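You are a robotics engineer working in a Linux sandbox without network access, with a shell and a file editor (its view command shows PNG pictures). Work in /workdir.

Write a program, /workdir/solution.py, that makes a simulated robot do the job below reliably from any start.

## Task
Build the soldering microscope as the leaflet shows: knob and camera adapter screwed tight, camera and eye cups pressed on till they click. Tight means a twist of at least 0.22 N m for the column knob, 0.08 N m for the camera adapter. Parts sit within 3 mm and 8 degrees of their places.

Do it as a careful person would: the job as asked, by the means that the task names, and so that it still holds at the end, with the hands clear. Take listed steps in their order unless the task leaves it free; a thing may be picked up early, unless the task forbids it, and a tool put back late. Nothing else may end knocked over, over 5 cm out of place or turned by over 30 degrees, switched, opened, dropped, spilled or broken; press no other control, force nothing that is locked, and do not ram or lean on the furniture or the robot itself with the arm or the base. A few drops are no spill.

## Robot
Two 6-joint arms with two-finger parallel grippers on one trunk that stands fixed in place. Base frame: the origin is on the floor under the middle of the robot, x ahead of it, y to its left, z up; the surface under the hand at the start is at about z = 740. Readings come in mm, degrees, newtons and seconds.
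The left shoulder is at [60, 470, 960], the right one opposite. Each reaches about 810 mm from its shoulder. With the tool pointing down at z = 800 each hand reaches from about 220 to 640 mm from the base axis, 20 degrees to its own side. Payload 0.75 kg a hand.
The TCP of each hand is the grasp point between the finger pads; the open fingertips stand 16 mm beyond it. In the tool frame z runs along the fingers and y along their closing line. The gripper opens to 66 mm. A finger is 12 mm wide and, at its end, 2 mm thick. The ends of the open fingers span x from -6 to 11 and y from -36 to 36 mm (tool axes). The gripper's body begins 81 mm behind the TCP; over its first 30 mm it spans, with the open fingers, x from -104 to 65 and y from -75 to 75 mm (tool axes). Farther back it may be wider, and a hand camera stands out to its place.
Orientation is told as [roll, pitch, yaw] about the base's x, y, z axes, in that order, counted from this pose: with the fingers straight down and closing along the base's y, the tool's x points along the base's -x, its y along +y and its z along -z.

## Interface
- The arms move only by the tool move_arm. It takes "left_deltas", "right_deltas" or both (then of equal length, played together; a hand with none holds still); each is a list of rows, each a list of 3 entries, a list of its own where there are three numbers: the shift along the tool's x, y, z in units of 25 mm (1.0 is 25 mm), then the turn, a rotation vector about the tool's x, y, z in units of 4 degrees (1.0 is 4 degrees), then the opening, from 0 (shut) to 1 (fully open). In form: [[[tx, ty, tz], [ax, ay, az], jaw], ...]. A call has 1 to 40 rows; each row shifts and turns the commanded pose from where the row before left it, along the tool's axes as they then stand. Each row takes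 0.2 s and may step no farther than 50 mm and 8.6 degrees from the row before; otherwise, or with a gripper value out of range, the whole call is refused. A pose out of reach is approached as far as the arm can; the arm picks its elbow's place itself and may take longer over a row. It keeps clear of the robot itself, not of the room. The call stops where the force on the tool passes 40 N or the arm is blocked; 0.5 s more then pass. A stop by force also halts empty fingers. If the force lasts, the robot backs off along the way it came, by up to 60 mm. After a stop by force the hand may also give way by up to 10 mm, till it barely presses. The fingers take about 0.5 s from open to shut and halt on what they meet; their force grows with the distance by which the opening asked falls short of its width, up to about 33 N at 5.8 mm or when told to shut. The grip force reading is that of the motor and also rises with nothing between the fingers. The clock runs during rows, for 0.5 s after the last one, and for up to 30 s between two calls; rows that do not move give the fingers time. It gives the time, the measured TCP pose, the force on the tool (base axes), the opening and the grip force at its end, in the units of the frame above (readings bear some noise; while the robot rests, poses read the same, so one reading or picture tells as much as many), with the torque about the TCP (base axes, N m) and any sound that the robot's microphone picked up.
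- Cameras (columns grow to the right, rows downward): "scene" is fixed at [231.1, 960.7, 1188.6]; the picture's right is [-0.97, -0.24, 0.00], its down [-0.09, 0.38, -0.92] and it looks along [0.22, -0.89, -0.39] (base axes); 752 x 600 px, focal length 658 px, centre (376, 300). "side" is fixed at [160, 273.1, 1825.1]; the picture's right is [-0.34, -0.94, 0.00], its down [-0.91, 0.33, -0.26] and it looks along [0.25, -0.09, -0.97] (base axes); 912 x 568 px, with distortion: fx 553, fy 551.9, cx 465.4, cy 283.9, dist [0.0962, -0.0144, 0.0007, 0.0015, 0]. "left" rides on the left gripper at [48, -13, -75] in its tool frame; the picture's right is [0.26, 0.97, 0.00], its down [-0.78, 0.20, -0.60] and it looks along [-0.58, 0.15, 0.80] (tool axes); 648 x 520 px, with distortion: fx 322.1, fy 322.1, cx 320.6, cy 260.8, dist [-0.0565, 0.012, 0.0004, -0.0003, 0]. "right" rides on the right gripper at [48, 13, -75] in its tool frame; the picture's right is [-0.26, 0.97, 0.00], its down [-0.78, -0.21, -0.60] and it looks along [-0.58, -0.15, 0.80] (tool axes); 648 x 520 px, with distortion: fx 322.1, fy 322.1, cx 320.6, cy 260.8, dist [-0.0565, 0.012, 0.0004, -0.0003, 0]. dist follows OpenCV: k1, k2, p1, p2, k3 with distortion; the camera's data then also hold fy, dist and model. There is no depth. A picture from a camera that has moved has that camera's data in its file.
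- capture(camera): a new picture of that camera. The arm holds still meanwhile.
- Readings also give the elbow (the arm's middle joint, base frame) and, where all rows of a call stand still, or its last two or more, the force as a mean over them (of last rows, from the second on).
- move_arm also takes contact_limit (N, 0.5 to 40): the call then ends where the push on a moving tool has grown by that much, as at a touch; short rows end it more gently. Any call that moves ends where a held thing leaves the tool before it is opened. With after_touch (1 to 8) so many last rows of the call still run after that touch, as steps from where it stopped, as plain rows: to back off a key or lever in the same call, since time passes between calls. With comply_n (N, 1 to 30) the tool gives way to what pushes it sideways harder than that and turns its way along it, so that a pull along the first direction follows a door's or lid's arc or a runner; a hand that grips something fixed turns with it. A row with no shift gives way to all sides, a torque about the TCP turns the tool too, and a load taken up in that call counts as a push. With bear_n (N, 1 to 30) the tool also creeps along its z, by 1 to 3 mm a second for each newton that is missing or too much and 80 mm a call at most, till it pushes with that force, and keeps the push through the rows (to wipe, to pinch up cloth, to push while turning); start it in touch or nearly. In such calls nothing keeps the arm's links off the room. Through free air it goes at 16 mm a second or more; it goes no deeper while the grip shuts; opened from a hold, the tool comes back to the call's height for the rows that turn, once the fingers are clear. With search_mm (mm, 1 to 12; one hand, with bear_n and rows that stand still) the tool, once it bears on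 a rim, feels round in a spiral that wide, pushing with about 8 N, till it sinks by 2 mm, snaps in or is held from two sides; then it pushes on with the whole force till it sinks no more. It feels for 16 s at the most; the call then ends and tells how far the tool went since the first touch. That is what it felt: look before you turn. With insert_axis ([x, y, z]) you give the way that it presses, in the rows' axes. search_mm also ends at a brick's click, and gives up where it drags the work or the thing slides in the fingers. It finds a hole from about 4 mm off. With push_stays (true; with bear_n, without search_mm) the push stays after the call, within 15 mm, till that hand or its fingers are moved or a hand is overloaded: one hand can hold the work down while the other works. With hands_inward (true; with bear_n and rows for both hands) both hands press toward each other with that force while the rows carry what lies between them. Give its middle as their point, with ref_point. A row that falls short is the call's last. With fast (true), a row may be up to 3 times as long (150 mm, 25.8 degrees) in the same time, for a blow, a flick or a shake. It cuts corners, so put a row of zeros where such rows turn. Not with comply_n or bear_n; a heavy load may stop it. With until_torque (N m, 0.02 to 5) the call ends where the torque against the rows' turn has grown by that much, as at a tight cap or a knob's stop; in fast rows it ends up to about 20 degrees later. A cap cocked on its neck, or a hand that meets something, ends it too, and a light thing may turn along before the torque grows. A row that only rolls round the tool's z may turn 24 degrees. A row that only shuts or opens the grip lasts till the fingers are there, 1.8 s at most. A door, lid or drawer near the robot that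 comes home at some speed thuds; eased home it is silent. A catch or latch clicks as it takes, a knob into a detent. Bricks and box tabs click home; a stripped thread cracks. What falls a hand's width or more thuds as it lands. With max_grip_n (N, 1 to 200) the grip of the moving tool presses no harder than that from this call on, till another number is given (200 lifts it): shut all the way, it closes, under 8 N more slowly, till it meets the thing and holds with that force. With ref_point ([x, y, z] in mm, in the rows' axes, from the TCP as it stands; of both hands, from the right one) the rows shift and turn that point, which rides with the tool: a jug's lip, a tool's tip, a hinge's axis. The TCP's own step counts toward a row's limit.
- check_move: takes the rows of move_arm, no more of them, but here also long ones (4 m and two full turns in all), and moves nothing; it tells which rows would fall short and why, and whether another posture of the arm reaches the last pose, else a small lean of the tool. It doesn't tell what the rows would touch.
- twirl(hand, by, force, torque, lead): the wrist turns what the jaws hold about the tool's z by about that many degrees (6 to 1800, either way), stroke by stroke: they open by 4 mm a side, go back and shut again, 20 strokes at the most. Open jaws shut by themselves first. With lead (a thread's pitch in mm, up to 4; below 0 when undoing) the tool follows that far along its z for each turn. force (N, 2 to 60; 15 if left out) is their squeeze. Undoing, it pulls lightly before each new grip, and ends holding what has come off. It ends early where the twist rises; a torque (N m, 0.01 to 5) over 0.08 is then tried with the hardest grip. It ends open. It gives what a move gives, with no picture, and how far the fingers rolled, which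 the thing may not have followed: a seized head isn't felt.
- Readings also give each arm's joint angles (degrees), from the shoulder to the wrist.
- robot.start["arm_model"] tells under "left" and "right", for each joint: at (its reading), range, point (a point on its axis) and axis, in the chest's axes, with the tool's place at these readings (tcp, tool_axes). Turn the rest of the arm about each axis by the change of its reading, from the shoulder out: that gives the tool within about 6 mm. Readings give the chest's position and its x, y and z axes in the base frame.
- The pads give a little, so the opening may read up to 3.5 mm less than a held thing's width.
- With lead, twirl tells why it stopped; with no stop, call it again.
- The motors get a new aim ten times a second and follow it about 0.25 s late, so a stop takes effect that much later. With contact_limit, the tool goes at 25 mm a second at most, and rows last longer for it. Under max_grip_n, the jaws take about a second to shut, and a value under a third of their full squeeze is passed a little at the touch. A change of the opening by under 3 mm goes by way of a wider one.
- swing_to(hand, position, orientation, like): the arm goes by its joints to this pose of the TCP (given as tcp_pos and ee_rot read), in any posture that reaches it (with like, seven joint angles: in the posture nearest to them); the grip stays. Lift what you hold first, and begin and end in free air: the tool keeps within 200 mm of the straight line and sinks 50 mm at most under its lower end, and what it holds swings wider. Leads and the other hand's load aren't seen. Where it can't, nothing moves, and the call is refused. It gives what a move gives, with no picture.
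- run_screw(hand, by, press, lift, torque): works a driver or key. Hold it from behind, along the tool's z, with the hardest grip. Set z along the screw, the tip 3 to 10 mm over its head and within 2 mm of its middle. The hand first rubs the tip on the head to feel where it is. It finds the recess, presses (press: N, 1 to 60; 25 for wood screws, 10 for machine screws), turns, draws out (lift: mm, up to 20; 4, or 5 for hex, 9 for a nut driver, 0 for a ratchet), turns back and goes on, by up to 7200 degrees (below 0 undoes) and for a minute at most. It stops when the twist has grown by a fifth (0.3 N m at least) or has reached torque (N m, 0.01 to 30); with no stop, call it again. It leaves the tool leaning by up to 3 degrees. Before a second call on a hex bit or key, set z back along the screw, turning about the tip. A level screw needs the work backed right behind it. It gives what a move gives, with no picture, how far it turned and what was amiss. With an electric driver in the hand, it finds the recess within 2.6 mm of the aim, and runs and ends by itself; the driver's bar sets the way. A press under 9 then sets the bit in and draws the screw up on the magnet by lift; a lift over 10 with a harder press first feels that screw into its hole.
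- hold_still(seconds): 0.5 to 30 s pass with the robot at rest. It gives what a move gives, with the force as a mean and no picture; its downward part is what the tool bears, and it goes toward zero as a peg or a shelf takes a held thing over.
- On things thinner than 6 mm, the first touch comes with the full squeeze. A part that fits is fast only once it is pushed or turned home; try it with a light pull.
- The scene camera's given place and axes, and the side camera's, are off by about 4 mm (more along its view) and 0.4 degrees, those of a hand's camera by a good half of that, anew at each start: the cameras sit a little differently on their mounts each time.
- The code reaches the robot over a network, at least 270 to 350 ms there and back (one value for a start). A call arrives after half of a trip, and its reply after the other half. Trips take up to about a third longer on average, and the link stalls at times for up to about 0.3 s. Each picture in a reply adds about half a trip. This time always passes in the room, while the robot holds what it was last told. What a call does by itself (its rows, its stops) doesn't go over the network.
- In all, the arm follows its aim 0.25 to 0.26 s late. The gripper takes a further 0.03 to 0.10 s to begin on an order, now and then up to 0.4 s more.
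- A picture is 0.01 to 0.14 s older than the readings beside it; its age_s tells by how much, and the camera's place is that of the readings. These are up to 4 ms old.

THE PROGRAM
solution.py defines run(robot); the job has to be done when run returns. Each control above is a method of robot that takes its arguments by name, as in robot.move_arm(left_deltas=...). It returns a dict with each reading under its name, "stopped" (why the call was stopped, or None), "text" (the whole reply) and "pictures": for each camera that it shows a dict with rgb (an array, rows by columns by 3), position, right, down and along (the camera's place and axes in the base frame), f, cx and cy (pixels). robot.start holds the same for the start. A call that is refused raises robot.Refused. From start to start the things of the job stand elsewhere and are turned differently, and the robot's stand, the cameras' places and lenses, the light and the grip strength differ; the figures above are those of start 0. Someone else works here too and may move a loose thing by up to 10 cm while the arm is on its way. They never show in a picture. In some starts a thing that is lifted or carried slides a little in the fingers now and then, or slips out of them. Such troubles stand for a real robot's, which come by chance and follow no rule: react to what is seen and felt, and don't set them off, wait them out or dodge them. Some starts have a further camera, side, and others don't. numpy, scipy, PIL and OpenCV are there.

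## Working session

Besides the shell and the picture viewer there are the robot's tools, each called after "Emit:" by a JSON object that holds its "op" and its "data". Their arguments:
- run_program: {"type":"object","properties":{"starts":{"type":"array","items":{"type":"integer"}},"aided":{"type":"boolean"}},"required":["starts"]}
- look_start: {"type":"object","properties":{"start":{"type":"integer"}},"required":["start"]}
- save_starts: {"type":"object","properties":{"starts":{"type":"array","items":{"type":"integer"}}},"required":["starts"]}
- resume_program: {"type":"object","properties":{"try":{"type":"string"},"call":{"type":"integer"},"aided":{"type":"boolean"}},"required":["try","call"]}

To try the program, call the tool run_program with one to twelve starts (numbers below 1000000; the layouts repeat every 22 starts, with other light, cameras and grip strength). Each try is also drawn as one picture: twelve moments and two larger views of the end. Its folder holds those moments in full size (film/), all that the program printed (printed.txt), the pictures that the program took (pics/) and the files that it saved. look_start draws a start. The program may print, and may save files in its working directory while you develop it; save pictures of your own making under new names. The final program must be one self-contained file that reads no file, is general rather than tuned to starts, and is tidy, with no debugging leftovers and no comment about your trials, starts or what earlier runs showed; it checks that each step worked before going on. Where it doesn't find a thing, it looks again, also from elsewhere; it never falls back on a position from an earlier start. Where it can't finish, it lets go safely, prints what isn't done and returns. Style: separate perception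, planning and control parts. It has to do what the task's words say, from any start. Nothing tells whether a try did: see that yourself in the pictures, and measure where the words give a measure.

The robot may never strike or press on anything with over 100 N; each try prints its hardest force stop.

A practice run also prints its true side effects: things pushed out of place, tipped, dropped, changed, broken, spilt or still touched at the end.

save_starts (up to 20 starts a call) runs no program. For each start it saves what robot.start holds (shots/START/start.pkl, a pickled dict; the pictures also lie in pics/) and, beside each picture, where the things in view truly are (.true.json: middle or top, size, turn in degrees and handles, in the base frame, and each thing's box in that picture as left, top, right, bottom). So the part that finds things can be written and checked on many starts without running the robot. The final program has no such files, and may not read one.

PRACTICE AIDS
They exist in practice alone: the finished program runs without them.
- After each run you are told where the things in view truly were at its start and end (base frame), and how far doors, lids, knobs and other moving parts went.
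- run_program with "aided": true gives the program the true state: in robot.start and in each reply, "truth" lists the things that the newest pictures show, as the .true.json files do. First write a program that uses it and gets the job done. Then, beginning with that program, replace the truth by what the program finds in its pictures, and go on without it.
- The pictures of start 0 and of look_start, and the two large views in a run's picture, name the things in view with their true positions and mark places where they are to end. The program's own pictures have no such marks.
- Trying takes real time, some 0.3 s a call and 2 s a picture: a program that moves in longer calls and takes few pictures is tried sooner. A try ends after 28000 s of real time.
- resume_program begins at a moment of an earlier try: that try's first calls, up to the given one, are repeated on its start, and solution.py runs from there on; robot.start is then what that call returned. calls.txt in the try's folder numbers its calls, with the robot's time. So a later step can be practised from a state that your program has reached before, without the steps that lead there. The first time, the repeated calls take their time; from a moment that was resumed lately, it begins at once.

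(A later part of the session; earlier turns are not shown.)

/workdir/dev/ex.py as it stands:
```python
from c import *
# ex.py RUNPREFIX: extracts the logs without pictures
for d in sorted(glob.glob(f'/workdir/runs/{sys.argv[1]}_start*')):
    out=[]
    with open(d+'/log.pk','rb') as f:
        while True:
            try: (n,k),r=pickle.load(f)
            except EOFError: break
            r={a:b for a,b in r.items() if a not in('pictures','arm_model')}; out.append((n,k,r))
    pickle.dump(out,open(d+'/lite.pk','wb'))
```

Emit:
{"op": "run_program", "data": {"starts": [0,1,2,3,8,9,11,12,13,16,20,21], "aided": true}}

```text
start 0: the program ran to its end; ended at 2771 s after 999 calls; force stops 0; side effects: none; picture: runs/030_start0/film.png
truly, at the start (base frame, mm): blue stage plate middle [357.0, 371.0, 753.0], turned 28.0 degrees; stage clip middle [332.0, 176.0, 751.0], turned 105.0 degrees; stage clip middle [326.0, 295.0, 757.0], turned -107.0 degrees; yellow spot lamp middle [375.0, 21.0, 782.0], turned -38.0 degrees; yellow spot lamp middle [478.0, -109.0, 782.0], turned 167.0 degrees; ring light middle [560.0, 255.0, 761.0], turned -90.0 degrees; red guard lens middle [508.0, -192.0, 758.0], turned -90.0 degrees; brass spacer sleeve middle [522.0, -314.0, 760.0], turned 173.0 degrees; focus arm middle [528.0, 455.0, 770.0], turned 8.0 degrees; black column washer middle [372.0, -222.0, 758.0], turned -90.0 degrees; zoom body middle [693.0, -143.0, 779.0], turned -169.0 degrees; prism head middle [642.0, -252.0, 781.0], turned -5.0 degrees; eyepiece middle [360.0, 113.0, 773.0], turned 1.0 degrees; eyepiece middle [317.0, -50.0, 764.0], turned -147.0 degrees; column knob middle [411.0, -140.0, 761.0], turned -156.0 degrees; camera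 adapter middle [574.0, -96.0, 768.0], turned -129.0 degrees
truly, at the end (base frame, mm): blue stage plate middle [504.0, 37.0, 767.0], turned 90.0 degrees; stage clip middle [527.0, 4.0, 775.0], turned -91.0 degrees; stage clip middle [527.0, 71.0, 775.0], turned -90.0 degrees; yellow spot lamp middle [504.0, 103.0, 800.0], turned -90.0 degrees; yellow spot lamp middle [505.0, -29.0, 800.0], turned 89.0 degrees; ring light middle [542.0, 40.0, 871.0], turned -93.0 degrees; red guard lens middle [504.0, 43.0, 874.0], turned -143.0 degrees; brass spacer sleeve middle [602.0, 37.0, 894.0], turned 106.0 degrees; focus arm middle [545.0, 37.0, 927.0], turned -90.0 degrees; black column washer middle [602.0, 37.0, 951.0], turned -45.0 degrees; zoom body middle [504.0, 36.0, 930.0], turned -169.0 degrees; prism head middle [497.0, 36.0, 993.0], turned -90.0 degrees; eyepiece middle [471.0, 3.0, 1020.0], turned -41.0 degrees; eyepiece middle [471.0, 69.0, 1020.0], turned -138.0 degrees; column knob middle [602.0, 37.0, 965.0], turned -163.0 degrees; camera adapter middle [517.0, 36.0, 1012.0], turned -139.0 degrees
Trying again: the stage plate does not go in.
Trying again: the prism head does not sit right.
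Trying again: the prism head does not sit right.
The microscope is built.

start 1: the program ran to its end; ended at 2758 s after 958 calls; force stops 0; side effects: none; picture: runs/030_start1/film.png
truly, at the start (base frame, mm): blue stage plate middle [387.0, 394.0, 753.0], turned 170.0 degrees; stage clip middle [341.0, 242.0, 753.0], turned 132.0 degrees; stage clip middle [320.0, 67.0, 751.0], turned -128.0 degrees; yellow spot lamp middle [451.0, 201.0, 782.0], turned -71.0 degrees; yellow spot lamp middle [532.0, -209.0, 782.0], turned 165.0 degrees; ring light middle [594.0, 189.0, 761.0], turned -96.0 degrees; red guard lens middle [442.0, -126.0, 758.0], turned -37.0 degrees; brass spacer sleeve middle [521.0, -104.0, 760.0], turned 127.0 degrees; focus arm middle [560.0, 421.0, 771.0], turned 23.0 degrees; black column washer middle [372.0, -222.0, 758.0], turned -90.0 degrees; zoom body middle [632.0, -133.0, 788.0], turned 178.0 degrees; prism head middle [658.0, -218.0, 781.0], turned -177.0 degrees; eyepiece middle [315.0, 172.0, 764.0], turned -10.0 degrees; eyepiece middle [531.0, -439.0, 765.0], turned -8.0 degrees; column knob middle [467.0, -352.0, 761.0], turned -9.0 degrees; camera adapter middle [644.0, -348.0, 768.0], turned 149.0 degrees
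truly, at the end (base frame, mm): blue stage plate middle [506.0, 40.0, 767.0], turned -90.0 degrees; stage clip middle [528.0, 6.0, 775.0], turned -90.0 degrees; stage clip middle [528.0, 74.0, 775.0], turned -90.0 degrees; yellow spot lamp middle [505.0, -26.0, 800.0], turned 90.0 degrees; yellow spot lamp middle [506.0, 106.0, 800.0], turned -89.0 degrees; ring light middle [543.0, 40.0, 871.0], turned -90.0 degrees; red guard lens middle [505.0, 41.0, 874.0], turned -27.0 degrees; brass spacer sleeve middle [603.0, 40.0, 894.0], turned 89.0 degrees; focus arm middle [547.0, 42.0, 927.0], turned -92.0 degrees; black column washer middle [604.0, 40.0, 951.0], turned -10.0 degrees; zoom body middle [506.0, 43.0, 930.0], turned -101.0 degrees; prism head middle [499.0, 43.0, 993.0], turned -91.0 degrees; eyepiece middle [472.0, 11.0, 1020.0], turned 107.0 degrees; eyepiece middle [474.0, 77.0, 1020.0], turned -31.0 degrees; column knob middle [603.0, 40.0, 965.0], turned 138.0 degrees; camera adapter middle [518.0, 43.0, 1012.0], turned -163.0 degrees
Trying again: the spot lamp is not where it was.
Trying again: the ring light slipped from the fingers.
Trying again: the left arm finds no free way.
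The microscope is built.

start 2: the program ran to its end; ended at 2767 s after 953 calls; force stops 0; side effects: none; picture: runs/030_start2/film.png
truly, at the start (base frame, mm): blue stage plate middle [370.0, 323.0, 753.0], turned -119.0 degrees; stage clip middle [346.0, 186.0, 757.0], turned -50.0 degrees; stage clip middle [373.0, -89.0, 757.0], turned 4.0 degrees; yellow spot lamp middle [675.0, 124.0, 773.0], turned -134.0 degrees; yellow spot lamp middle [692.0, -379.0, 773.0], turned -73.0 degrees; ring light middle [560.0, 155.0, 761.0], turned -90.0 degrees; red guard lens middle [334.0, -471.0, 755.0], turned 69.0 degrees; brass spacer sleeve middle [351.0, -167.0, 760.0], turned 67.0 degrees; focus arm middle [558.0, 321.0, 771.0], turned -60.0 degrees; black column washer middle [372.0, -322.0, 758.0], turned -90.0 degrees; zoom body middle [615.0, -210.0, 788.0], turned -90.0 degrees; prism head middle [595.0, -332.0, 781.0], turned -110.0 degrees; eyepiece middle [312.0, -385.0, 764.0], turned -170.0 degrees; eyepiece middle [503.0, -338.0, 773.0], turned -176.0 degrees; column knob middle [380.0, -262.0, 761.0], turned -47.0 degrees; camera adapter middle [312.0, -299.0, 759.0], turned 10.0 degrees
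truly, at the end (base frame, mm): blue stage plate middle [505.0, -60.0, 767.0], turned -90.0 degrees; stage clip middle [528.0, -27.0, 775.0], turned -89.0 degrees; stage clip middle [527.0, -94.0, 775.0], turned -90.0 degrees; yellow spot lamp middle [504.0, 6.0, 800.0], turned -89.0 degrees; yellow spot lamp middle [505.0, -127.0, 800.0], turned 91.0 degrees; ring light middle [542.0, -63.0, 871.0], turned -88.0 degrees; red guard lens middle [505.0, -64.0, 874.0], turned -30.0 degrees; brass spacer sleeve middle [603.0, -60.0, 894.0], turned 133.0 degrees; focus arm middle [546.0, -59.0, 927.0], turned -91.0 degrees; black column washer middle [603.0, -60.0, 951.0], turned -162.0 degrees; zoom body middle [505.0, -59.0, 930.0], turned -3.0 degrees; prism head middle [498.0, -59.0, 993.0], turned -90.0 degrees; eyepiece middle [472.0, -25.0, 1020.0], turned 134.0 degrees; eyepiece middle [472.0, -92.0, 1020.0], turned -101.0 degrees; column knob middle [603.0, -60.0, 965.0], turned 176.0 degrees; camera adapter middle [517.0, -59.0, 1012.0], turned -68.0 degrees
Trying again: the spot lamp is not where it was.
Trying again: the right arm finds no free way.
Trying again: the right arm finds no free way.
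Trying again: the right arm finds no free way.
Trying again: the eyepiece slipped from the fingers.
The microscope is built.

start 3: the program ran to its end; ended at 2705 s after 945 calls; force stops 0; side effects: none; picture: runs/030_start3/film.png
truly, at the start (base frame, mm): blue stage plate middle [463.0, 192.0, 753.0], turned 105.0 degrees; stage clip middle [372.0, 223.0, 747.0], turned -85.0 degrees; stage clip middle [367.0, 100.0, 748.0], turned 13.0 degrees; yellow spot lamp middle [417.0, -9.0, 782.0], turned -113.0 degrees; yellow spot lamp middle [475.0, -501.0, 782.0], turned 95.0 degrees; ring light middle [655.0, 96.0, 761.0], turned -163.0 degrees; red guard lens middle [402.0, -163.0, 758.0], turned -32.0 degrees; brass spacer sleeve middle [579.0, -454.0, 760.0], turned -110.0 degrees; focus arm middle [621.0, 296.0, 770.0], turned -75.0 degrees; black column washer middle [422.0, -372.0, 758.0], turned -90.0 degrees; zoom body middle [688.0, -271.0, 788.0], turned 141.0 degrees; prism head middle [679.0, -474.0, 781.0], turned -158.0 degrees; eyepiece middle [370.0, -326.0, 764.0], turned -39.0 degrees; eyepiece middle [498.0, -233.0, 773.0], turned -73.0 degrees; column knob middle [372.0, -248.0, 756.0], turned -80.0 degrees; camera adapter middle [440.0, -442.0, 768.0], turned -107.0 degrees
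truly, at the end (base frame, mm): blue stage plate middle [555.0, -111.0, 767.0], turned 90.0 degrees; stage clip middle [578.0, -78.0, 775.0], turned -90.0 degrees; stage clip middle [578.0, -146.0, 775.0], turned -91.0 degrees; yellow spot lamp middle [555.0, -46.0, 800.0], turned -91.0 degrees; yellow spot lamp middle [555.0, -177.0, 800.0], turned 89.0 degrees; ring light middle [593.0, -112.0, 871.0], turned -90.0 degrees; red guard lens middle [555.0, -112.0, 874.0], turned -1.0 degrees; brass spacer sleeve middle [653.0, -112.0, 894.0], turned -122.0 degrees; focus arm middle [596.0, -110.0, 927.0], turned -92.0 degrees; black column washer middle [653.0, -112.0, 951.0], turned -53.0 degrees; zoom body middle [556.0, -108.0, 930.0], turned -126.0 degrees; prism head middle [549.0, -107.0, 993.0], turned -91.0 degrees; eyepiece middle [523.0, -74.0, 1020.0], turned -180.0 degrees; eyepiece middle [522.0, -140.0, 1020.0], turned 56.0 degrees; column knob middle [653.0, -112.0, 965.0], turned 88.0 degrees; camera adapter middle [568.0, -108.0, 1012.0], turned -99.0 degrees
Trying again: the fingers have not closed on the stage clip.
Trying again: the fingers have not closed on the stage clip.
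The microscope is built.

start 8: the program ran to its end; ended at 2780 s after 960 calls; force stops 0; side effects: none; picture: runs/030_start8/film.png
truly, at the start (base frame, mm): blue stage plate middle [310.0, 164.0, 753.0], turned -85.0 degrees; stage clip middle [271.0, -152.0, 752.0], turned -108.0 degrees; stage clip middle [612.0, -85.0, 757.0], turned 104.0 degrees; yellow spot lamp middle [421.0, 30.0, 782.0], turned -135.0 degrees; yellow spot lamp middle [663.0, -310.0, 773.0], turned -118.0 degrees; ring light middle [542.0, 47.0, 761.0], turned 133.0 degrees; red guard lens middle [430.0, -443.0, 758.0], turned 54.0 degrees; brass spacer sleeve middle [467.0, -517.0, 760.0], turned 7.0 degrees; focus arm middle [499.0, 233.0, 768.0], turned 163.0 degrees; black column washer middle [322.0, -472.0, 758.0], turned -90.0 degrees; zoom body middle [635.0, -431.0, 779.0], turned -103.0 degrees; prism head middle [541.0, -462.0, 781.0], turned 89.0 degrees; eyepiece middle [514.0, -80.0, 773.0], turned -166.0 degrees; eyepiece middle [486.0, -739.0, 755.0], turned -175.0 degrees; column knob middle [678.0, -528.0, 752.0], turned -28.0 degrees; camera adapter middle [580.0, -578.0, 768.0], turned -167.0 degrees
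truly, at the end (base frame, mm): blue stage plate middle [454.0, -210.0, 767.0], turned -90.0 degrees; stage clip middle [477.0, -244.0, 775.0], turned -90.0 degrees; stage clip middle [476.0, -176.0, 775.0], turned -91.0 degrees; yellow spot lamp middle [453.0, -275.0, 800.0], turned 90.0 degrees; yellow spot lamp middle [453.0, -144.0, 800.0], turned -91.0 degrees; ring light middle [491.0, -210.0, 871.0], turned -90.0 degrees; red guard lens middle [454.0, -210.0, 874.0], turned 168.0 degrees; brass spacer sleeve middle [551.0, -210.0, 894.0], turned 18.0 degrees; focus arm middle [495.0, -211.0, 927.0], turned -89.0 degrees; black column washer middle [552.0, -210.0, 951.0], turned 39.0 degrees; zoom body middle [454.0, -211.0, 930.0], turned 3.0 degrees; prism head middle [447.0, -211.0, 993.0], turned -90.0 degrees; eyepiece middle [421.0, -178.0, 1020.0], turned 110.0 degrees; eyepiece middle [421.0, -244.0, 1020.0], turned -120.0 degrees; column knob middle [551.0, -210.0, 965.0], turned -29.0 degrees; camera adapter middle [466.0, -211.0, 1012.0], turned -129.0 degrees
Trying again: the right arm finds no free way.
Trying again: the focus arm slipped from the fingers.
Trying again: the fingers do not get round the prism head.
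Trying again: the fingers do not get round the prism head.
Trying again: the right arm finds no free way.
Trying again: the right arm finds no free way.
The microscope is built.

start 9: the program ran to its end; ended at 2793 s after 932 calls; force stops 0; side effects: none; picture: runs/030_start9/film.png
truly, at the start (base frame, mm): blue stage plate middle [326.0, 212.0, 753.0], turned 4.0 degrees; stage clip middle [264.0, 284.0, 748.0], turned -28.0 degrees; stage clip middle [350.0, 125.0, 757.0], turned 161.0 degrees; yellow spot lamp middle [398.0, 308.0, 782.0], turned 99.0 degrees; yellow spot lamp middle [494.0, 109.0, 782.0], turned -42.0 degrees; ring light middle [510.0, 205.0, 761.0], turned -90.0 degrees; red guard lens middle [559.0, -418.0, 756.0], turned -107.0 degrees; brass spacer sleeve middle [460.0, -354.0, 760.0], turned 106.0 degrees; focus arm middle [588.0, 420.0, 769.0], turned 176.0 degrees; black column washer middle [322.0, -272.0, 758.0], turned -90.0 degrees; zoom body middle [598.0, -149.0, 788.0], turned -90.0 degrees; prism head middle [558.0, -276.0, 781.0], turned -124.0 degrees; eyepiece middle [381.0, -318.0, 773.0], turned 83.0 degrees; eyepiece middle [277.0, 51.0, 764.0], turned -50.0 degrees; column knob middle [309.0, -204.0, 761.0], turned 42.0 degrees; camera adapter middle [402.0, -494.0, 759.0], turned -167.0 degrees
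truly, at the end (base frame, mm): blue stage plate middle [456.0, -12.0, 767.0], turned 90.0 degrees; stage clip middle [479.0, 22.0, 775.0], turned -90.0 degrees; stage clip middle [479.0, -46.0, 775.0], turned -90.0 degrees; yellow spot lamp middle [456.0, -78.0, 800.0], turned 89.0 degrees; yellow spot lamp middle [456.0, 54.0, 800.0], turned -85.0 degrees; ring light middle [494.0, -10.0, 871.0], turned -91.0 degrees; red guard lens middle [456.0, -9.0, 874.0], turned -87.0 degrees; brass spacer sleeve middle [554.0, -11.0, 894.0], turned 23.0 degrees; focus arm middle [497.0, -13.0, 927.0], turned -88.0 degrees; black column washer middle [554.0, -12.0, 951.0], turned 35.0 degrees; zoom body middle [457.0, -14.0, 930.0], turned -97.0 degrees; prism head middle [450.0, -15.0, 993.0], turned -87.0 degrees; eyepiece middle [425.0, -49.0, 1020.0], turned 66.0 degrees; eyepiece middle [422.0, 17.0, 1020.0], turned -40.0 degrees; column knob middle [554.0, -12.0, 965.0], turned 119.0 degrees; camera adapter middle [469.0, -14.0, 1012.0], turned -6.0 degrees
Trying again: the prism head slipped from the fingers.
Trying again: the prism head slipped from the fingers.
Trying again: the camera adapter does not sit right.
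Trying again: the fingers do not get round the prism head.
Trying again: the fingers do not get round the prism head.
Trying again: the fingers do not get round the prism head.
Not fitted: camera adapter, camera.

start 11: the program ran to its end; ended at 2612 s after 881 calls; force stops 0; side effects: none; picture: runs/030_start11/film.png
truly, at the start (base frame, mm): blue stage plate middle [334.0, 195.0, 753.0], turned 138.0 degrees; stage clip middle [396.0, 318.0, 748.0], turned 144.0 degrees; stage clip middle [303.0, -17.0, 757.0], turned 27.0 degrees; yellow spot lamp middle [657.0, -111.0, 751.0], turned -84.0 degrees; yellow spot lamp middle [304.0, -299.0, 782.0], turned -99.0 degrees; ring light middle [585.0, 80.0, 761.0], turned -170.0 degrees; red guard lens middle [450.0, -432.0, 758.0], turned 81.0 degrees; brass spacer sleeve middle [308.0, -502.0, 760.0], turned -88.0 degrees; focus arm middle [495.0, 285.0, 772.0], turned -8.0 degrees; black column washer middle [322.0, -372.0, 758.0], turned -90.0 degrees; zoom body middle [687.0, -311.0, 769.0], turned 93.0 degrees; prism head middle [563.0, -410.0, 781.0], turned -90.0 degrees; eyepiece middle [400.0, -294.0, 773.0], turned -30.0 degrees; eyepiece middle [488.0, 27.0, 773.0], turned -47.0 degrees; column knob middle [427.0, -521.0, 758.0], turned -87.0 degrees; camera adapter middle [639.0, -499.0, 756.0], turned -87.0 degrees
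truly, at the end (base frame, mm): blue stage plate middle [453.0, -111.0, 767.0], turned -90.0 degrees; stage clip middle [476.0, -77.0, 775.0], turned -90.0 degrees; stage clip middle [477.0, -145.0, 775.0], turned -90.0 degrees; yellow spot lamp middle [653.0, -95.0, 751.0], turned -83.0 degrees; yellow spot lamp middle [454.0, -177.0, 800.0], turned 90.0 degrees; ring light middle [491.0, -112.0, 871.0], turned -90.0 degrees; red guard lens middle [454.0, -112.0, 874.0], turned 95.0 degrees; brass spacer sleeve middle [552.0, -111.0, 894.0], turned 120.0 degrees; focus arm middle [495.0, -111.0, 927.0], turned -90.0 degrees; black column washer middle [552.0, -111.0, 951.0], turned 77.0 degrees; zoom body middle [454.0, -111.0, 930.0], turned 71.0 degrees; prism head middle [447.0, -111.0, 993.0], turned -91.0 degrees; eyepiece middle [420.0, -144.0, 1020.0], turned -14.0 degrees; eyepiece middle [422.0, -78.0, 1020.0], turned -65.0 degrees; column knob middle [552.0, -111.0, 965.0], turned 24.0 degrees; camera adapter middle [466.0, -112.0, 1012.0], turned 0.0 degrees
Trying again: the spot lamp seems to lie where no hand can take it.
Trying again: the spot lamp seems to lie where no hand can take it.
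Trying again: the spot lamp slipped from the fingers.
Trying again: the spot lamp seems to lie where no hand can take it.
Trying again: the camera adapter slipped from the fingers.
Not fitted: spot lamp.

start 12: the program ran to its end; ended at 2977 s after 1066 calls; force stops 0; side effects: none; picture: runs/030_start12/film.png
truly, at the start (base frame, mm): blue stage plate middle [314.0, 388.0, 753.0], turned 153.0 degrees; stage clip middle [550.0, 459.0, 748.0], turned 115.0 degrees; stage clip middle [594.0, 201.0, 748.0], turned 2.0 degrees; yellow spot lamp middle [269.0, -87.0, 782.0], turned 56.0 degrees; yellow spot lamp middle [381.0, -167.0, 782.0], turned 157.0 degrees; ring light middle [460.0, 205.0, 761.0], turned -90.0 degrees; red guard lens middle [347.0, -377.0, 758.0], turned -58.0 degrees; brass spacer sleeve middle [423.0, -354.0, 760.0], turned 120.0 degrees; focus arm middle [463.0, 325.0, 771.0], turned -90.0 degrees; black column washer middle [272.0, -272.0, 758.0], turned -90.0 degrees; zoom body middle [308.0, -171.0, 788.0], turned 165.0 degrees; prism head middle [518.0, -331.0, 781.0], turned -89.0 degrees; eyepiece middle [417.0, -298.0, 773.0], turned 92.0 degrees; eyepiece middle [277.0, 44.0, 773.0], turned 59.0 degrees; column knob middle [314.0, -479.0, 752.0], turned -97.0 degrees; camera adapter middle [447.0, -448.0, 756.0], turned -178.0 degrees
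truly, at the end (base frame, mm): blue stage plate middle [403.0, -10.0, 767.0], turned -90.0 degrees; stage clip middle [427.0, 24.0, 775.0], turned -90.0 degrees; stage clip middle [427.0, -44.0, 775.0], turned -90.0 degrees; yellow spot lamp middle [404.0, 56.0, 800.0], turned -89.0 degrees; yellow spot lamp middle [404.0, -76.0, 800.0], turned 89.0 degrees; ring light middle [441.0, -9.0, 871.0], turned -91.0 degrees; red guard lens middle [404.0, -9.0, 874.0], turned 38.0 degrees; brass spacer sleeve middle [502.0, -10.0, 894.0], turned 117.0 degrees; focus arm middle [445.0, -10.0, 927.0], turned -90.0 degrees; black column washer middle [502.0, -10.0, 951.0], turned -143.0 degrees; zoom body middle [404.0, -10.0, 930.0], turned -114.0 degrees; prism head middle [397.0, -10.0, 993.0], turned -90.0 degrees; eyepiece middle [371.0, -43.0, 1020.0], turned 97.0 degrees; eyepiece middle [371.0, 23.0, 1020.0], turned 33.0 degrees; column knob middle [502.0, -10.0, 965.0], turned -174.0 degrees; camera adapter middle [416.0, -10.0, 1012.0], turned -53.0 degrees
Trying again: the stage plate slipped from the fingers.
Trying again: no stage plate has been found.
Trying again: the stage clip slipped from the fingers.
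Trying again: the spot lamp has slipped from the fingers.
Trying again: the spot lamp is not where it was.
Trying again: the fingers have not closed on the spot lamp.
The microscope is built.

start 13: the program ran to its end; ended at 2637 s after 935 calls; force stops 0; side effects: none; picture: runs/030_start13/film.png
truly, at the start (base frame, mm): blue stage plate middle [328.0, 231.0, 753.0], turned -63.0 degrees; stage clip middle [386.0, 118.0, 757.0], turned -75.0 degrees; stage clip middle [274.0, 4.0, 748.0], turned 161.0 degrees; yellow spot lamp middle [411.0, 32.0, 782.0], turned 166.0 degrees; yellow spot lamp middle [320.0, -199.0, 782.0], turned -65.0 degrees; ring light middle [510.0, 105.0, 761.0], turned -90.0 degrees; red guard lens middle [717.0, -356.0, 750.0], turned 169.0 degrees; brass spacer sleeve middle [280.0, -471.0, 757.0], turned 122.0 degrees; focus arm middle [457.0, 278.0, 771.0], turned -162.0 degrees; black column washer middle [322.0, -372.0, 758.0], turned -90.0 degrees; zoom body middle [401.0, -296.0, 788.0], turned -134.0 degrees; prism head middle [571.0, -502.0, 781.0], turned -2.0 degrees; eyepiece middle [643.0, -285.0, 764.0], turned 95.0 degrees; eyepiece middle [293.0, -568.0, 764.0], turned 4.0 degrees; column knob middle [576.0, -301.0, 761.0], turned -109.0 degrees; camera adapter middle [493.0, -366.0, 768.0], turned 2.0 degrees
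truly, at the end (base frame, mm): blue stage plate middle [453.0, -110.0, 767.0], turned -90.0 degrees; stage clip middle [505.0, -86.0, 774.0], turned 79.0 degrees; stage clip middle [476.0, -143.0, 775.0], turned -93.0 degrees; yellow spot lamp middle [453.0, -44.0, 800.0], turned -89.0 degrees; yellow spot lamp middle [453.0, -176.0, 800.0], turned 89.0 degrees; ring light middle [491.0, -110.0, 871.0], turned -90.0 degrees; red guard lens middle [453.0, -110.0, 874.0], turned 136.0 degrees; brass spacer sleeve middle [551.0, -110.0, 894.0], turned 37.0 degrees; focus arm middle [494.0, -110.0, 927.0], turned -90.0 degrees; black column washer middle [551.0, -110.0, 951.0], turned 134.0 degrees; zoom body middle [453.0, -110.0, 930.0], turned 88.0 degrees; prism head middle [446.0, -110.0, 993.0], turned -91.0 degrees; eyepiece middle [421.0, -77.0, 1020.0], turned 145.0 degrees; eyepiece middle [420.0, -143.0, 1020.0], turned -102.0 degrees; column knob middle [551.0, -110.0, 965.0], turned -64.0 degrees; camera adapter middle [466.0, -111.0, 1012.0], turned 20.0 degrees
Trying again: the stage clip slipped from the fingers.
Trying again: the stage clip is not where it was.
Trying again: the stage clip is not where it was.
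Trying again: the stage clip is not where it was.
Trying again: the stage clip is not where it was.
Trying again: the fingers do not get round the prism head.
Trying again: the prism head is not where it was.
Trying again: the stage clip is not where it was.
Not fitted: stage clip.

start 16: the program ran to its end; ended at 3291 s after 1152 calls; force stops 1, the hardest at 40 N; side effects: ms cup0 is still touched; ms cup0 does not stay where it was left; picture: runs/030_start16/film.png
truly, at the start (base frame, mm): blue stage plate middle [469.0, 419.0, 753.0], turned -118.0 degrees; stage clip middle [408.0, 67.0, 757.0], turned 73.0 degrees; stage clip middle [362.0, 333.0, 748.0], turned 20.0 degrees; yellow spot lamp middle [784.0, 450.0, 751.0], turned 83.0 degrees; yellow spot lamp middle [696.0, -395.0, 755.0], turned -148.0 degrees; ring light middle [610.0, 255.0, 761.0], turned -90.0 degrees; red guard lens middle [558.0, -192.0, 758.0], turned -90.0 degrees; brass spacer sleeve middle [365.0, -174.0, 751.0], turned -80.0 degrees; focus arm middle [620.0, 461.0, 769.0], turned 170.0 degrees; black column washer middle [422.0, -222.0, 758.0], turned -90.0 degrees; zoom body middle [696.0, -135.0, 788.0], turned -124.0 degrees; prism head middle [671.0, -251.0, 781.0], turned 22.0 degrees; eyepiece middle [535.0, -95.0, 773.0], turned -155.0 degrees; eyepiece middle [473.0, -202.0, 773.0], turned -143.0 degrees; column knob middle [555.0, -262.0, 761.0], turned 131.0 degrees; camera adapter middle [544.0, -390.0, 756.0], turned -178.0 degrees
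truly, at the end (base frame, mm): blue stage plate middle [555.0, 41.0, 767.0], turned 90.0 degrees; stage clip middle [578.0, 75.0, 775.0], turned -90.0 degrees; stage clip middle [578.0, 6.0, 775.0], turned -90.0 degrees; yellow spot lamp middle [556.0, 107.0, 800.0], turned -90.0 degrees; yellow spot lamp middle [555.0, -25.0, 800.0], turned 91.0 degrees; ring light middle [593.0, 43.0, 871.0], turned -92.0 degrees; red guard lens middle [555.0, 45.0, 874.0], turned -141.0 degrees; brass spacer sleeve middle [653.0, 41.0, 894.0], turned -90.0 degrees; focus arm middle [598.0, 29.0, 927.0], turned -78.0 degrees; black column washer middle [654.0, 40.0, 951.0], turned 175.0 degrees; zoom body middle [558.0, 21.0, 930.0], turned -58.0 degrees; prism head middle [551.0, 20.0, 993.0], turned -81.0 degrees; eyepiece middle [520.0, 48.0, 1021.0], turned 121.0 degrees; eyepiece middle [530.0, -17.0, 1021.0], turned -14.0 degrees; column knob middle [653.0, 41.0, 965.0], turned 75.0 degrees; camera adapter middle [570.0, 23.0, 1012.0], turned -103.0 degrees
Trying again: the fingers do not get round the spot lamp.
Trying again: the fingers do not get round the spot lamp.
Trying again: the focus arm does not sit right.
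Trying again: the left arm was stopped on its way: stopped in row 3 (left hand): the force on the tool passed its limit at 40 N (the readings are from after the stop); the commanded pose is now the measured one.
Trying again: the focus arm is not where it was.
Trying again: there is no room to turn the camera adapter.
Trying again: there is no room to turn the camera adapter.

start 20: the program ran to its end; ended at 2770 s after 966 calls; force stops 1, the hardest at 44 N; side effects: none; picture: runs/030_start20/film.png
truly, at the start (base frame, mm): blue stage plate middle [350.0, 343.0, 753.0], turned -173.0 degrees; stage clip middle [684.0, 318.0, 747.0], turned 93.0 degrees; stage clip middle [318.0, 208.0, 748.0], turned -4.0 degrees; yellow spot lamp middle [415.0, 241.0, 782.0], turned 87.0 degrees; yellow spot lamp middle [351.0, 73.0, 782.0], turned 132.0 degrees; ring light middle [560.0, 255.0, 761.0], turned -90.0 degrees; red guard lens middle [508.0, -192.0, 758.0], turned -90.0 degrees; brass spacer sleeve middle [373.0, -51.0, 760.0], turned 1.0 degrees; focus arm middle [523.0, 435.0, 771.0], turned 161.0 degrees; black column washer middle [372.0, -222.0, 758.0], turned -90.0 degrees; zoom body middle [590.0, -139.0, 788.0], turned 108.0 degrees; prism head middle [560.0, -324.0, 781.0], turned -111.0 degrees; eyepiece middle [463.0, -95.0, 773.0], turned 1.0 degrees; eyepiece middle [314.0, -149.0, 764.0], turned -97.0 degrees; column knob middle [422.0, -373.0, 757.0], turned 30.0 degrees; camera adapter middle [762.0, -306.0, 759.0], turned -12.0 degrees
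truly, at the end (base frame, mm): blue stage plate middle [505.0, 37.0, 767.0], turned -90.0 degrees; stage clip middle [527.0, 71.0, 775.0], turned -90.0 degrees; stage clip middle [527.0, 2.0, 775.0], turned -89.0 degrees; yellow spot lamp middle [505.0, 103.0, 800.0], turned -89.0 degrees; yellow spot lamp middle [504.0, -29.0, 800.0], turned 91.0 degrees; ring light middle [542.0, 38.0, 871.0], turned -92.0 degrees; red guard lens middle [504.0, 39.0, 874.0], turned -31.0 degrees; brass spacer sleeve middle [602.0, 36.0, 894.0], turned -58.0 degrees; focus arm middle [545.0, 38.0, 927.0], turned -91.0 degrees; black column washer middle [603.0, 36.0, 951.0], turned -165.0 degrees; zoom body middle [505.0, 39.0, 930.0], turned 151.0 degrees; prism head middle [498.0, 39.0, 993.0], turned -92.0 degrees; eyepiece middle [471.0, 7.0, 1020.0], turned 111.0 degrees; eyepiece middle [473.0, 73.0, 1020.0], turned -105.0 degrees; column knob middle [602.0, 36.0, 965.0], turned 126.0 degrees; camera adapter middle [517.0, 38.0, 1012.0], turned 34.0 degrees
Trying again: the fingers do not get round the stage clip.
The microscope is built.

start 21: the program ran to its end; ended at 2157 s after 735 calls; force stops 0; side effects: ms adapter is still touched; picture: runs/030_start21/film.png
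truly, at the start (base frame, mm): blue stage plate middle [385.0, 197.0, 753.0], turned -103.0 degrees; stage clip middle [459.0, 11.0, 757.0], turned -120.0 degrees; stage clip middle [532.0, 258.0, 757.0], turned 12.0 degrees; yellow spot lamp middle [369.0, 74.0, 773.0], turned -105.0 degrees; yellow spot lamp middle [513.0, -313.0, 782.0], turned 21.0 degrees; ring light middle [610.0, 105.0, 761.0], turned -90.0 degrees; red guard lens middle [540.0, -505.0, 758.0], turned -164.0 degrees; brass spacer sleeve middle [626.0, -386.0, 760.0], turned -25.0 degrees; focus arm middle [655.0, 262.0, 771.0], turned -52.0 degrees; black column washer middle [422.0, -372.0, 758.0], turned -90.0 degrees; zoom body middle [747.0, -238.0, 779.0], turned -2.0 degrees; prism head middle [598.0, -273.0, 781.0], turned 107.0 degrees; eyepiece middle [486.0, 102.0, 773.0], turned 170.0 degrees; eyepiece middle [427.0, -136.0, 773.0], turned 20.0 degrees; column knob middle [700.0, -370.0, 761.0], turned -33.0 degrees; camera adapter middle [779.0, -303.0, 759.0], turned -109.0 degrees
truly, at the end (base frame, mm): blue stage plate middle [552.0, -110.0, 767.0], turned 90.0 degrees; stage clip middle [576.0, -143.0, 775.0], turned -91.0 degrees; stage clip middle [576.0, -76.0, 775.0], turned -91.0 degrees; yellow spot lamp middle [553.0, -43.0, 800.0], turned -91.0 degrees; yellow spot lamp middle [552.0, -175.0, 800.0], turned 90.0 degrees; ring light middle [591.0, -106.0, 871.0], turned -94.0 degrees; red guard lens middle [553.0, -104.0, 874.0], turned 138.0 degrees; brass spacer sleeve middle [651.0, -111.0, 894.0], turned -71.0 degrees; focus arm middle [594.0, -107.0, 927.0], turned -94.0 degrees; black column washer middle [651.0, -111.0, 951.0], turned -149.0 degrees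; zoom body middle [553.0, -104.0, 930.0], turned 75.0 degrees; prism head middle [545.0, -104.0, 993.0], turned -94.0 degrees; eyepiece middle [486.0, 102.0, 773.0], turned 170.0 degrees; eyepiece middle [427.0, -136.0, 773.0], turned 20.0 degrees; column knob middle [651.0, -110.0, 965.0], turned -117.0 degrees; camera adapter middle [777.0, -288.0, 983.0], turned -109.0 degrees
Trying again: the prism head is not where it was.
Trying again: the right arm finds no free way.
Trying again: the right arm finds no free way.
Trying again: the right arm finds no free way.
Trying again: the right arm finds no free way.
```

```bash
cd /workdir && cp -r src /tmp/src_run030 2>/dev/null; python dev/ex.py 030 && for d in runs/030_*; do echo "$d $(tail -1 $d/times.txt) | $(grep -E 'CRASH|TIME UP|GAVE UP|FINISHED' $d/notes.txt | cut -c1-80 | tr '\n' ';')"; done; ls -la runs/030_start9 | head -8; grep -A14 CRASH runs/030_*/notes.txt | cut -c1-200
```

```text
runs/030_start0 alldone 998 wall 5760 calls 5294 cpu 359 | 998 FINISHED;
runs/030_start1 alldone 957 wall 5592 calls 5171 cpu 318 | 957 FINISHED;
runs/030_start11 alldone 879 wall 4818 calls 4339 cpu 352 | 250 GAVE UP the spot lamp could not be fitted;879 FINISHED;
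runs/030_start12 alldone 1065 wall 5745 calls 5263 cpu 375 | 1065 FINISHED;
runs/030_start13 alldone 933 wall 4854 calls 4422 cpu 333 | 195 GAVE UP the stage clip could not be fitted;933 FINISHED;
runs/030_start16 16done 1127 wall 6992 calls 6511 cpu 381 | 1152 TIME UP;
runs/030_start2 alldone 952 wall 5655 calls 5184 cpu 350 | 952 FINISHED;
runs/030_start20 alldone 965 wall 6033 calls 5643 cpu 307 | 965 FINISHED;
runs/030_start21 12done 713 wall 3823 calls 3563 cpu 187 | 732 GAVE UP the camera adapter could not be fitted;735 CRASH Traceback (most recent call last):;
runs/030_start3 alldone 944 wall 5941 calls 5518 cpu 321 | 944 FINISHED;
runs/030_start8 alldone 959 wall 5444 calls 4958 cpu 381 | 959 FINISHED;
runs/030_start9 alldone 924 wall 5971 calls 5494 cpu 367 | 679 GAVE UP the camera adapter could not be fitted;924 FINISHED;
total 151352
drwxr-xr-x  5 agent agent      4096 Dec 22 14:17 .
drwxr-xr-x 86 agent agent      4096 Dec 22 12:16 ..
-rw-r--r--  1 agent agent     19639 Jan  1  1970 calls.txt
drwxr-xr-x  2 agent agent      4096 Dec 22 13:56 film
-rw-r--r--  1 agent agent   1253331 Jan  1  1970 film.png
-rw-r--r--  1 agent agent   3977358 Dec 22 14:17 lite.pk
-rw-r--r--  1 agent agent 148797927 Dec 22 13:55 log.pk
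runs/030_start21/notes.txt:735 CRASH Traceback (most recent call last):
runs/030_start21/notes.txt-  File "/workdir/dev/drv.py", line 19, in chain_
runs/030_start21/notes.txt-    try: b.do(step); checkpoint(b,f'{i}done'); note('DONE',i,step.kind.name)
runs/030_start21/notes.txt-         ~~~~^^^^^^
runs/030_start21/notes.txt-  File "/workdir/src/k_job.py", line 95, in do
runs/030_start21/notes.txt-    raise Setback(f"the {step.kind.name} could not be fitted")
runs/030_start21/notes.txt-load.Setback: the camera adapter could not be fitted
runs/030_start21/notes.txt-
runs/030_start21/notes.txt-During handling of the above exception, another exception occurred:
runs/030_start21/notes.txt-
runs/030_start21/notes.txt-Traceback (most recent call last):
runs/030_start21/notes.txt-  File "/workdir/dev/drv.py", line 23, in chain_
runs/030_start21/notes.txt-    b.free_hands(step)
runs/030_start21/notes.txt-    ~~~~~~~~~~~~^^^^^^
runs/030_start21/notes.txt-  File "/workdir/src/k_job.py", line 68, in free_hands
```

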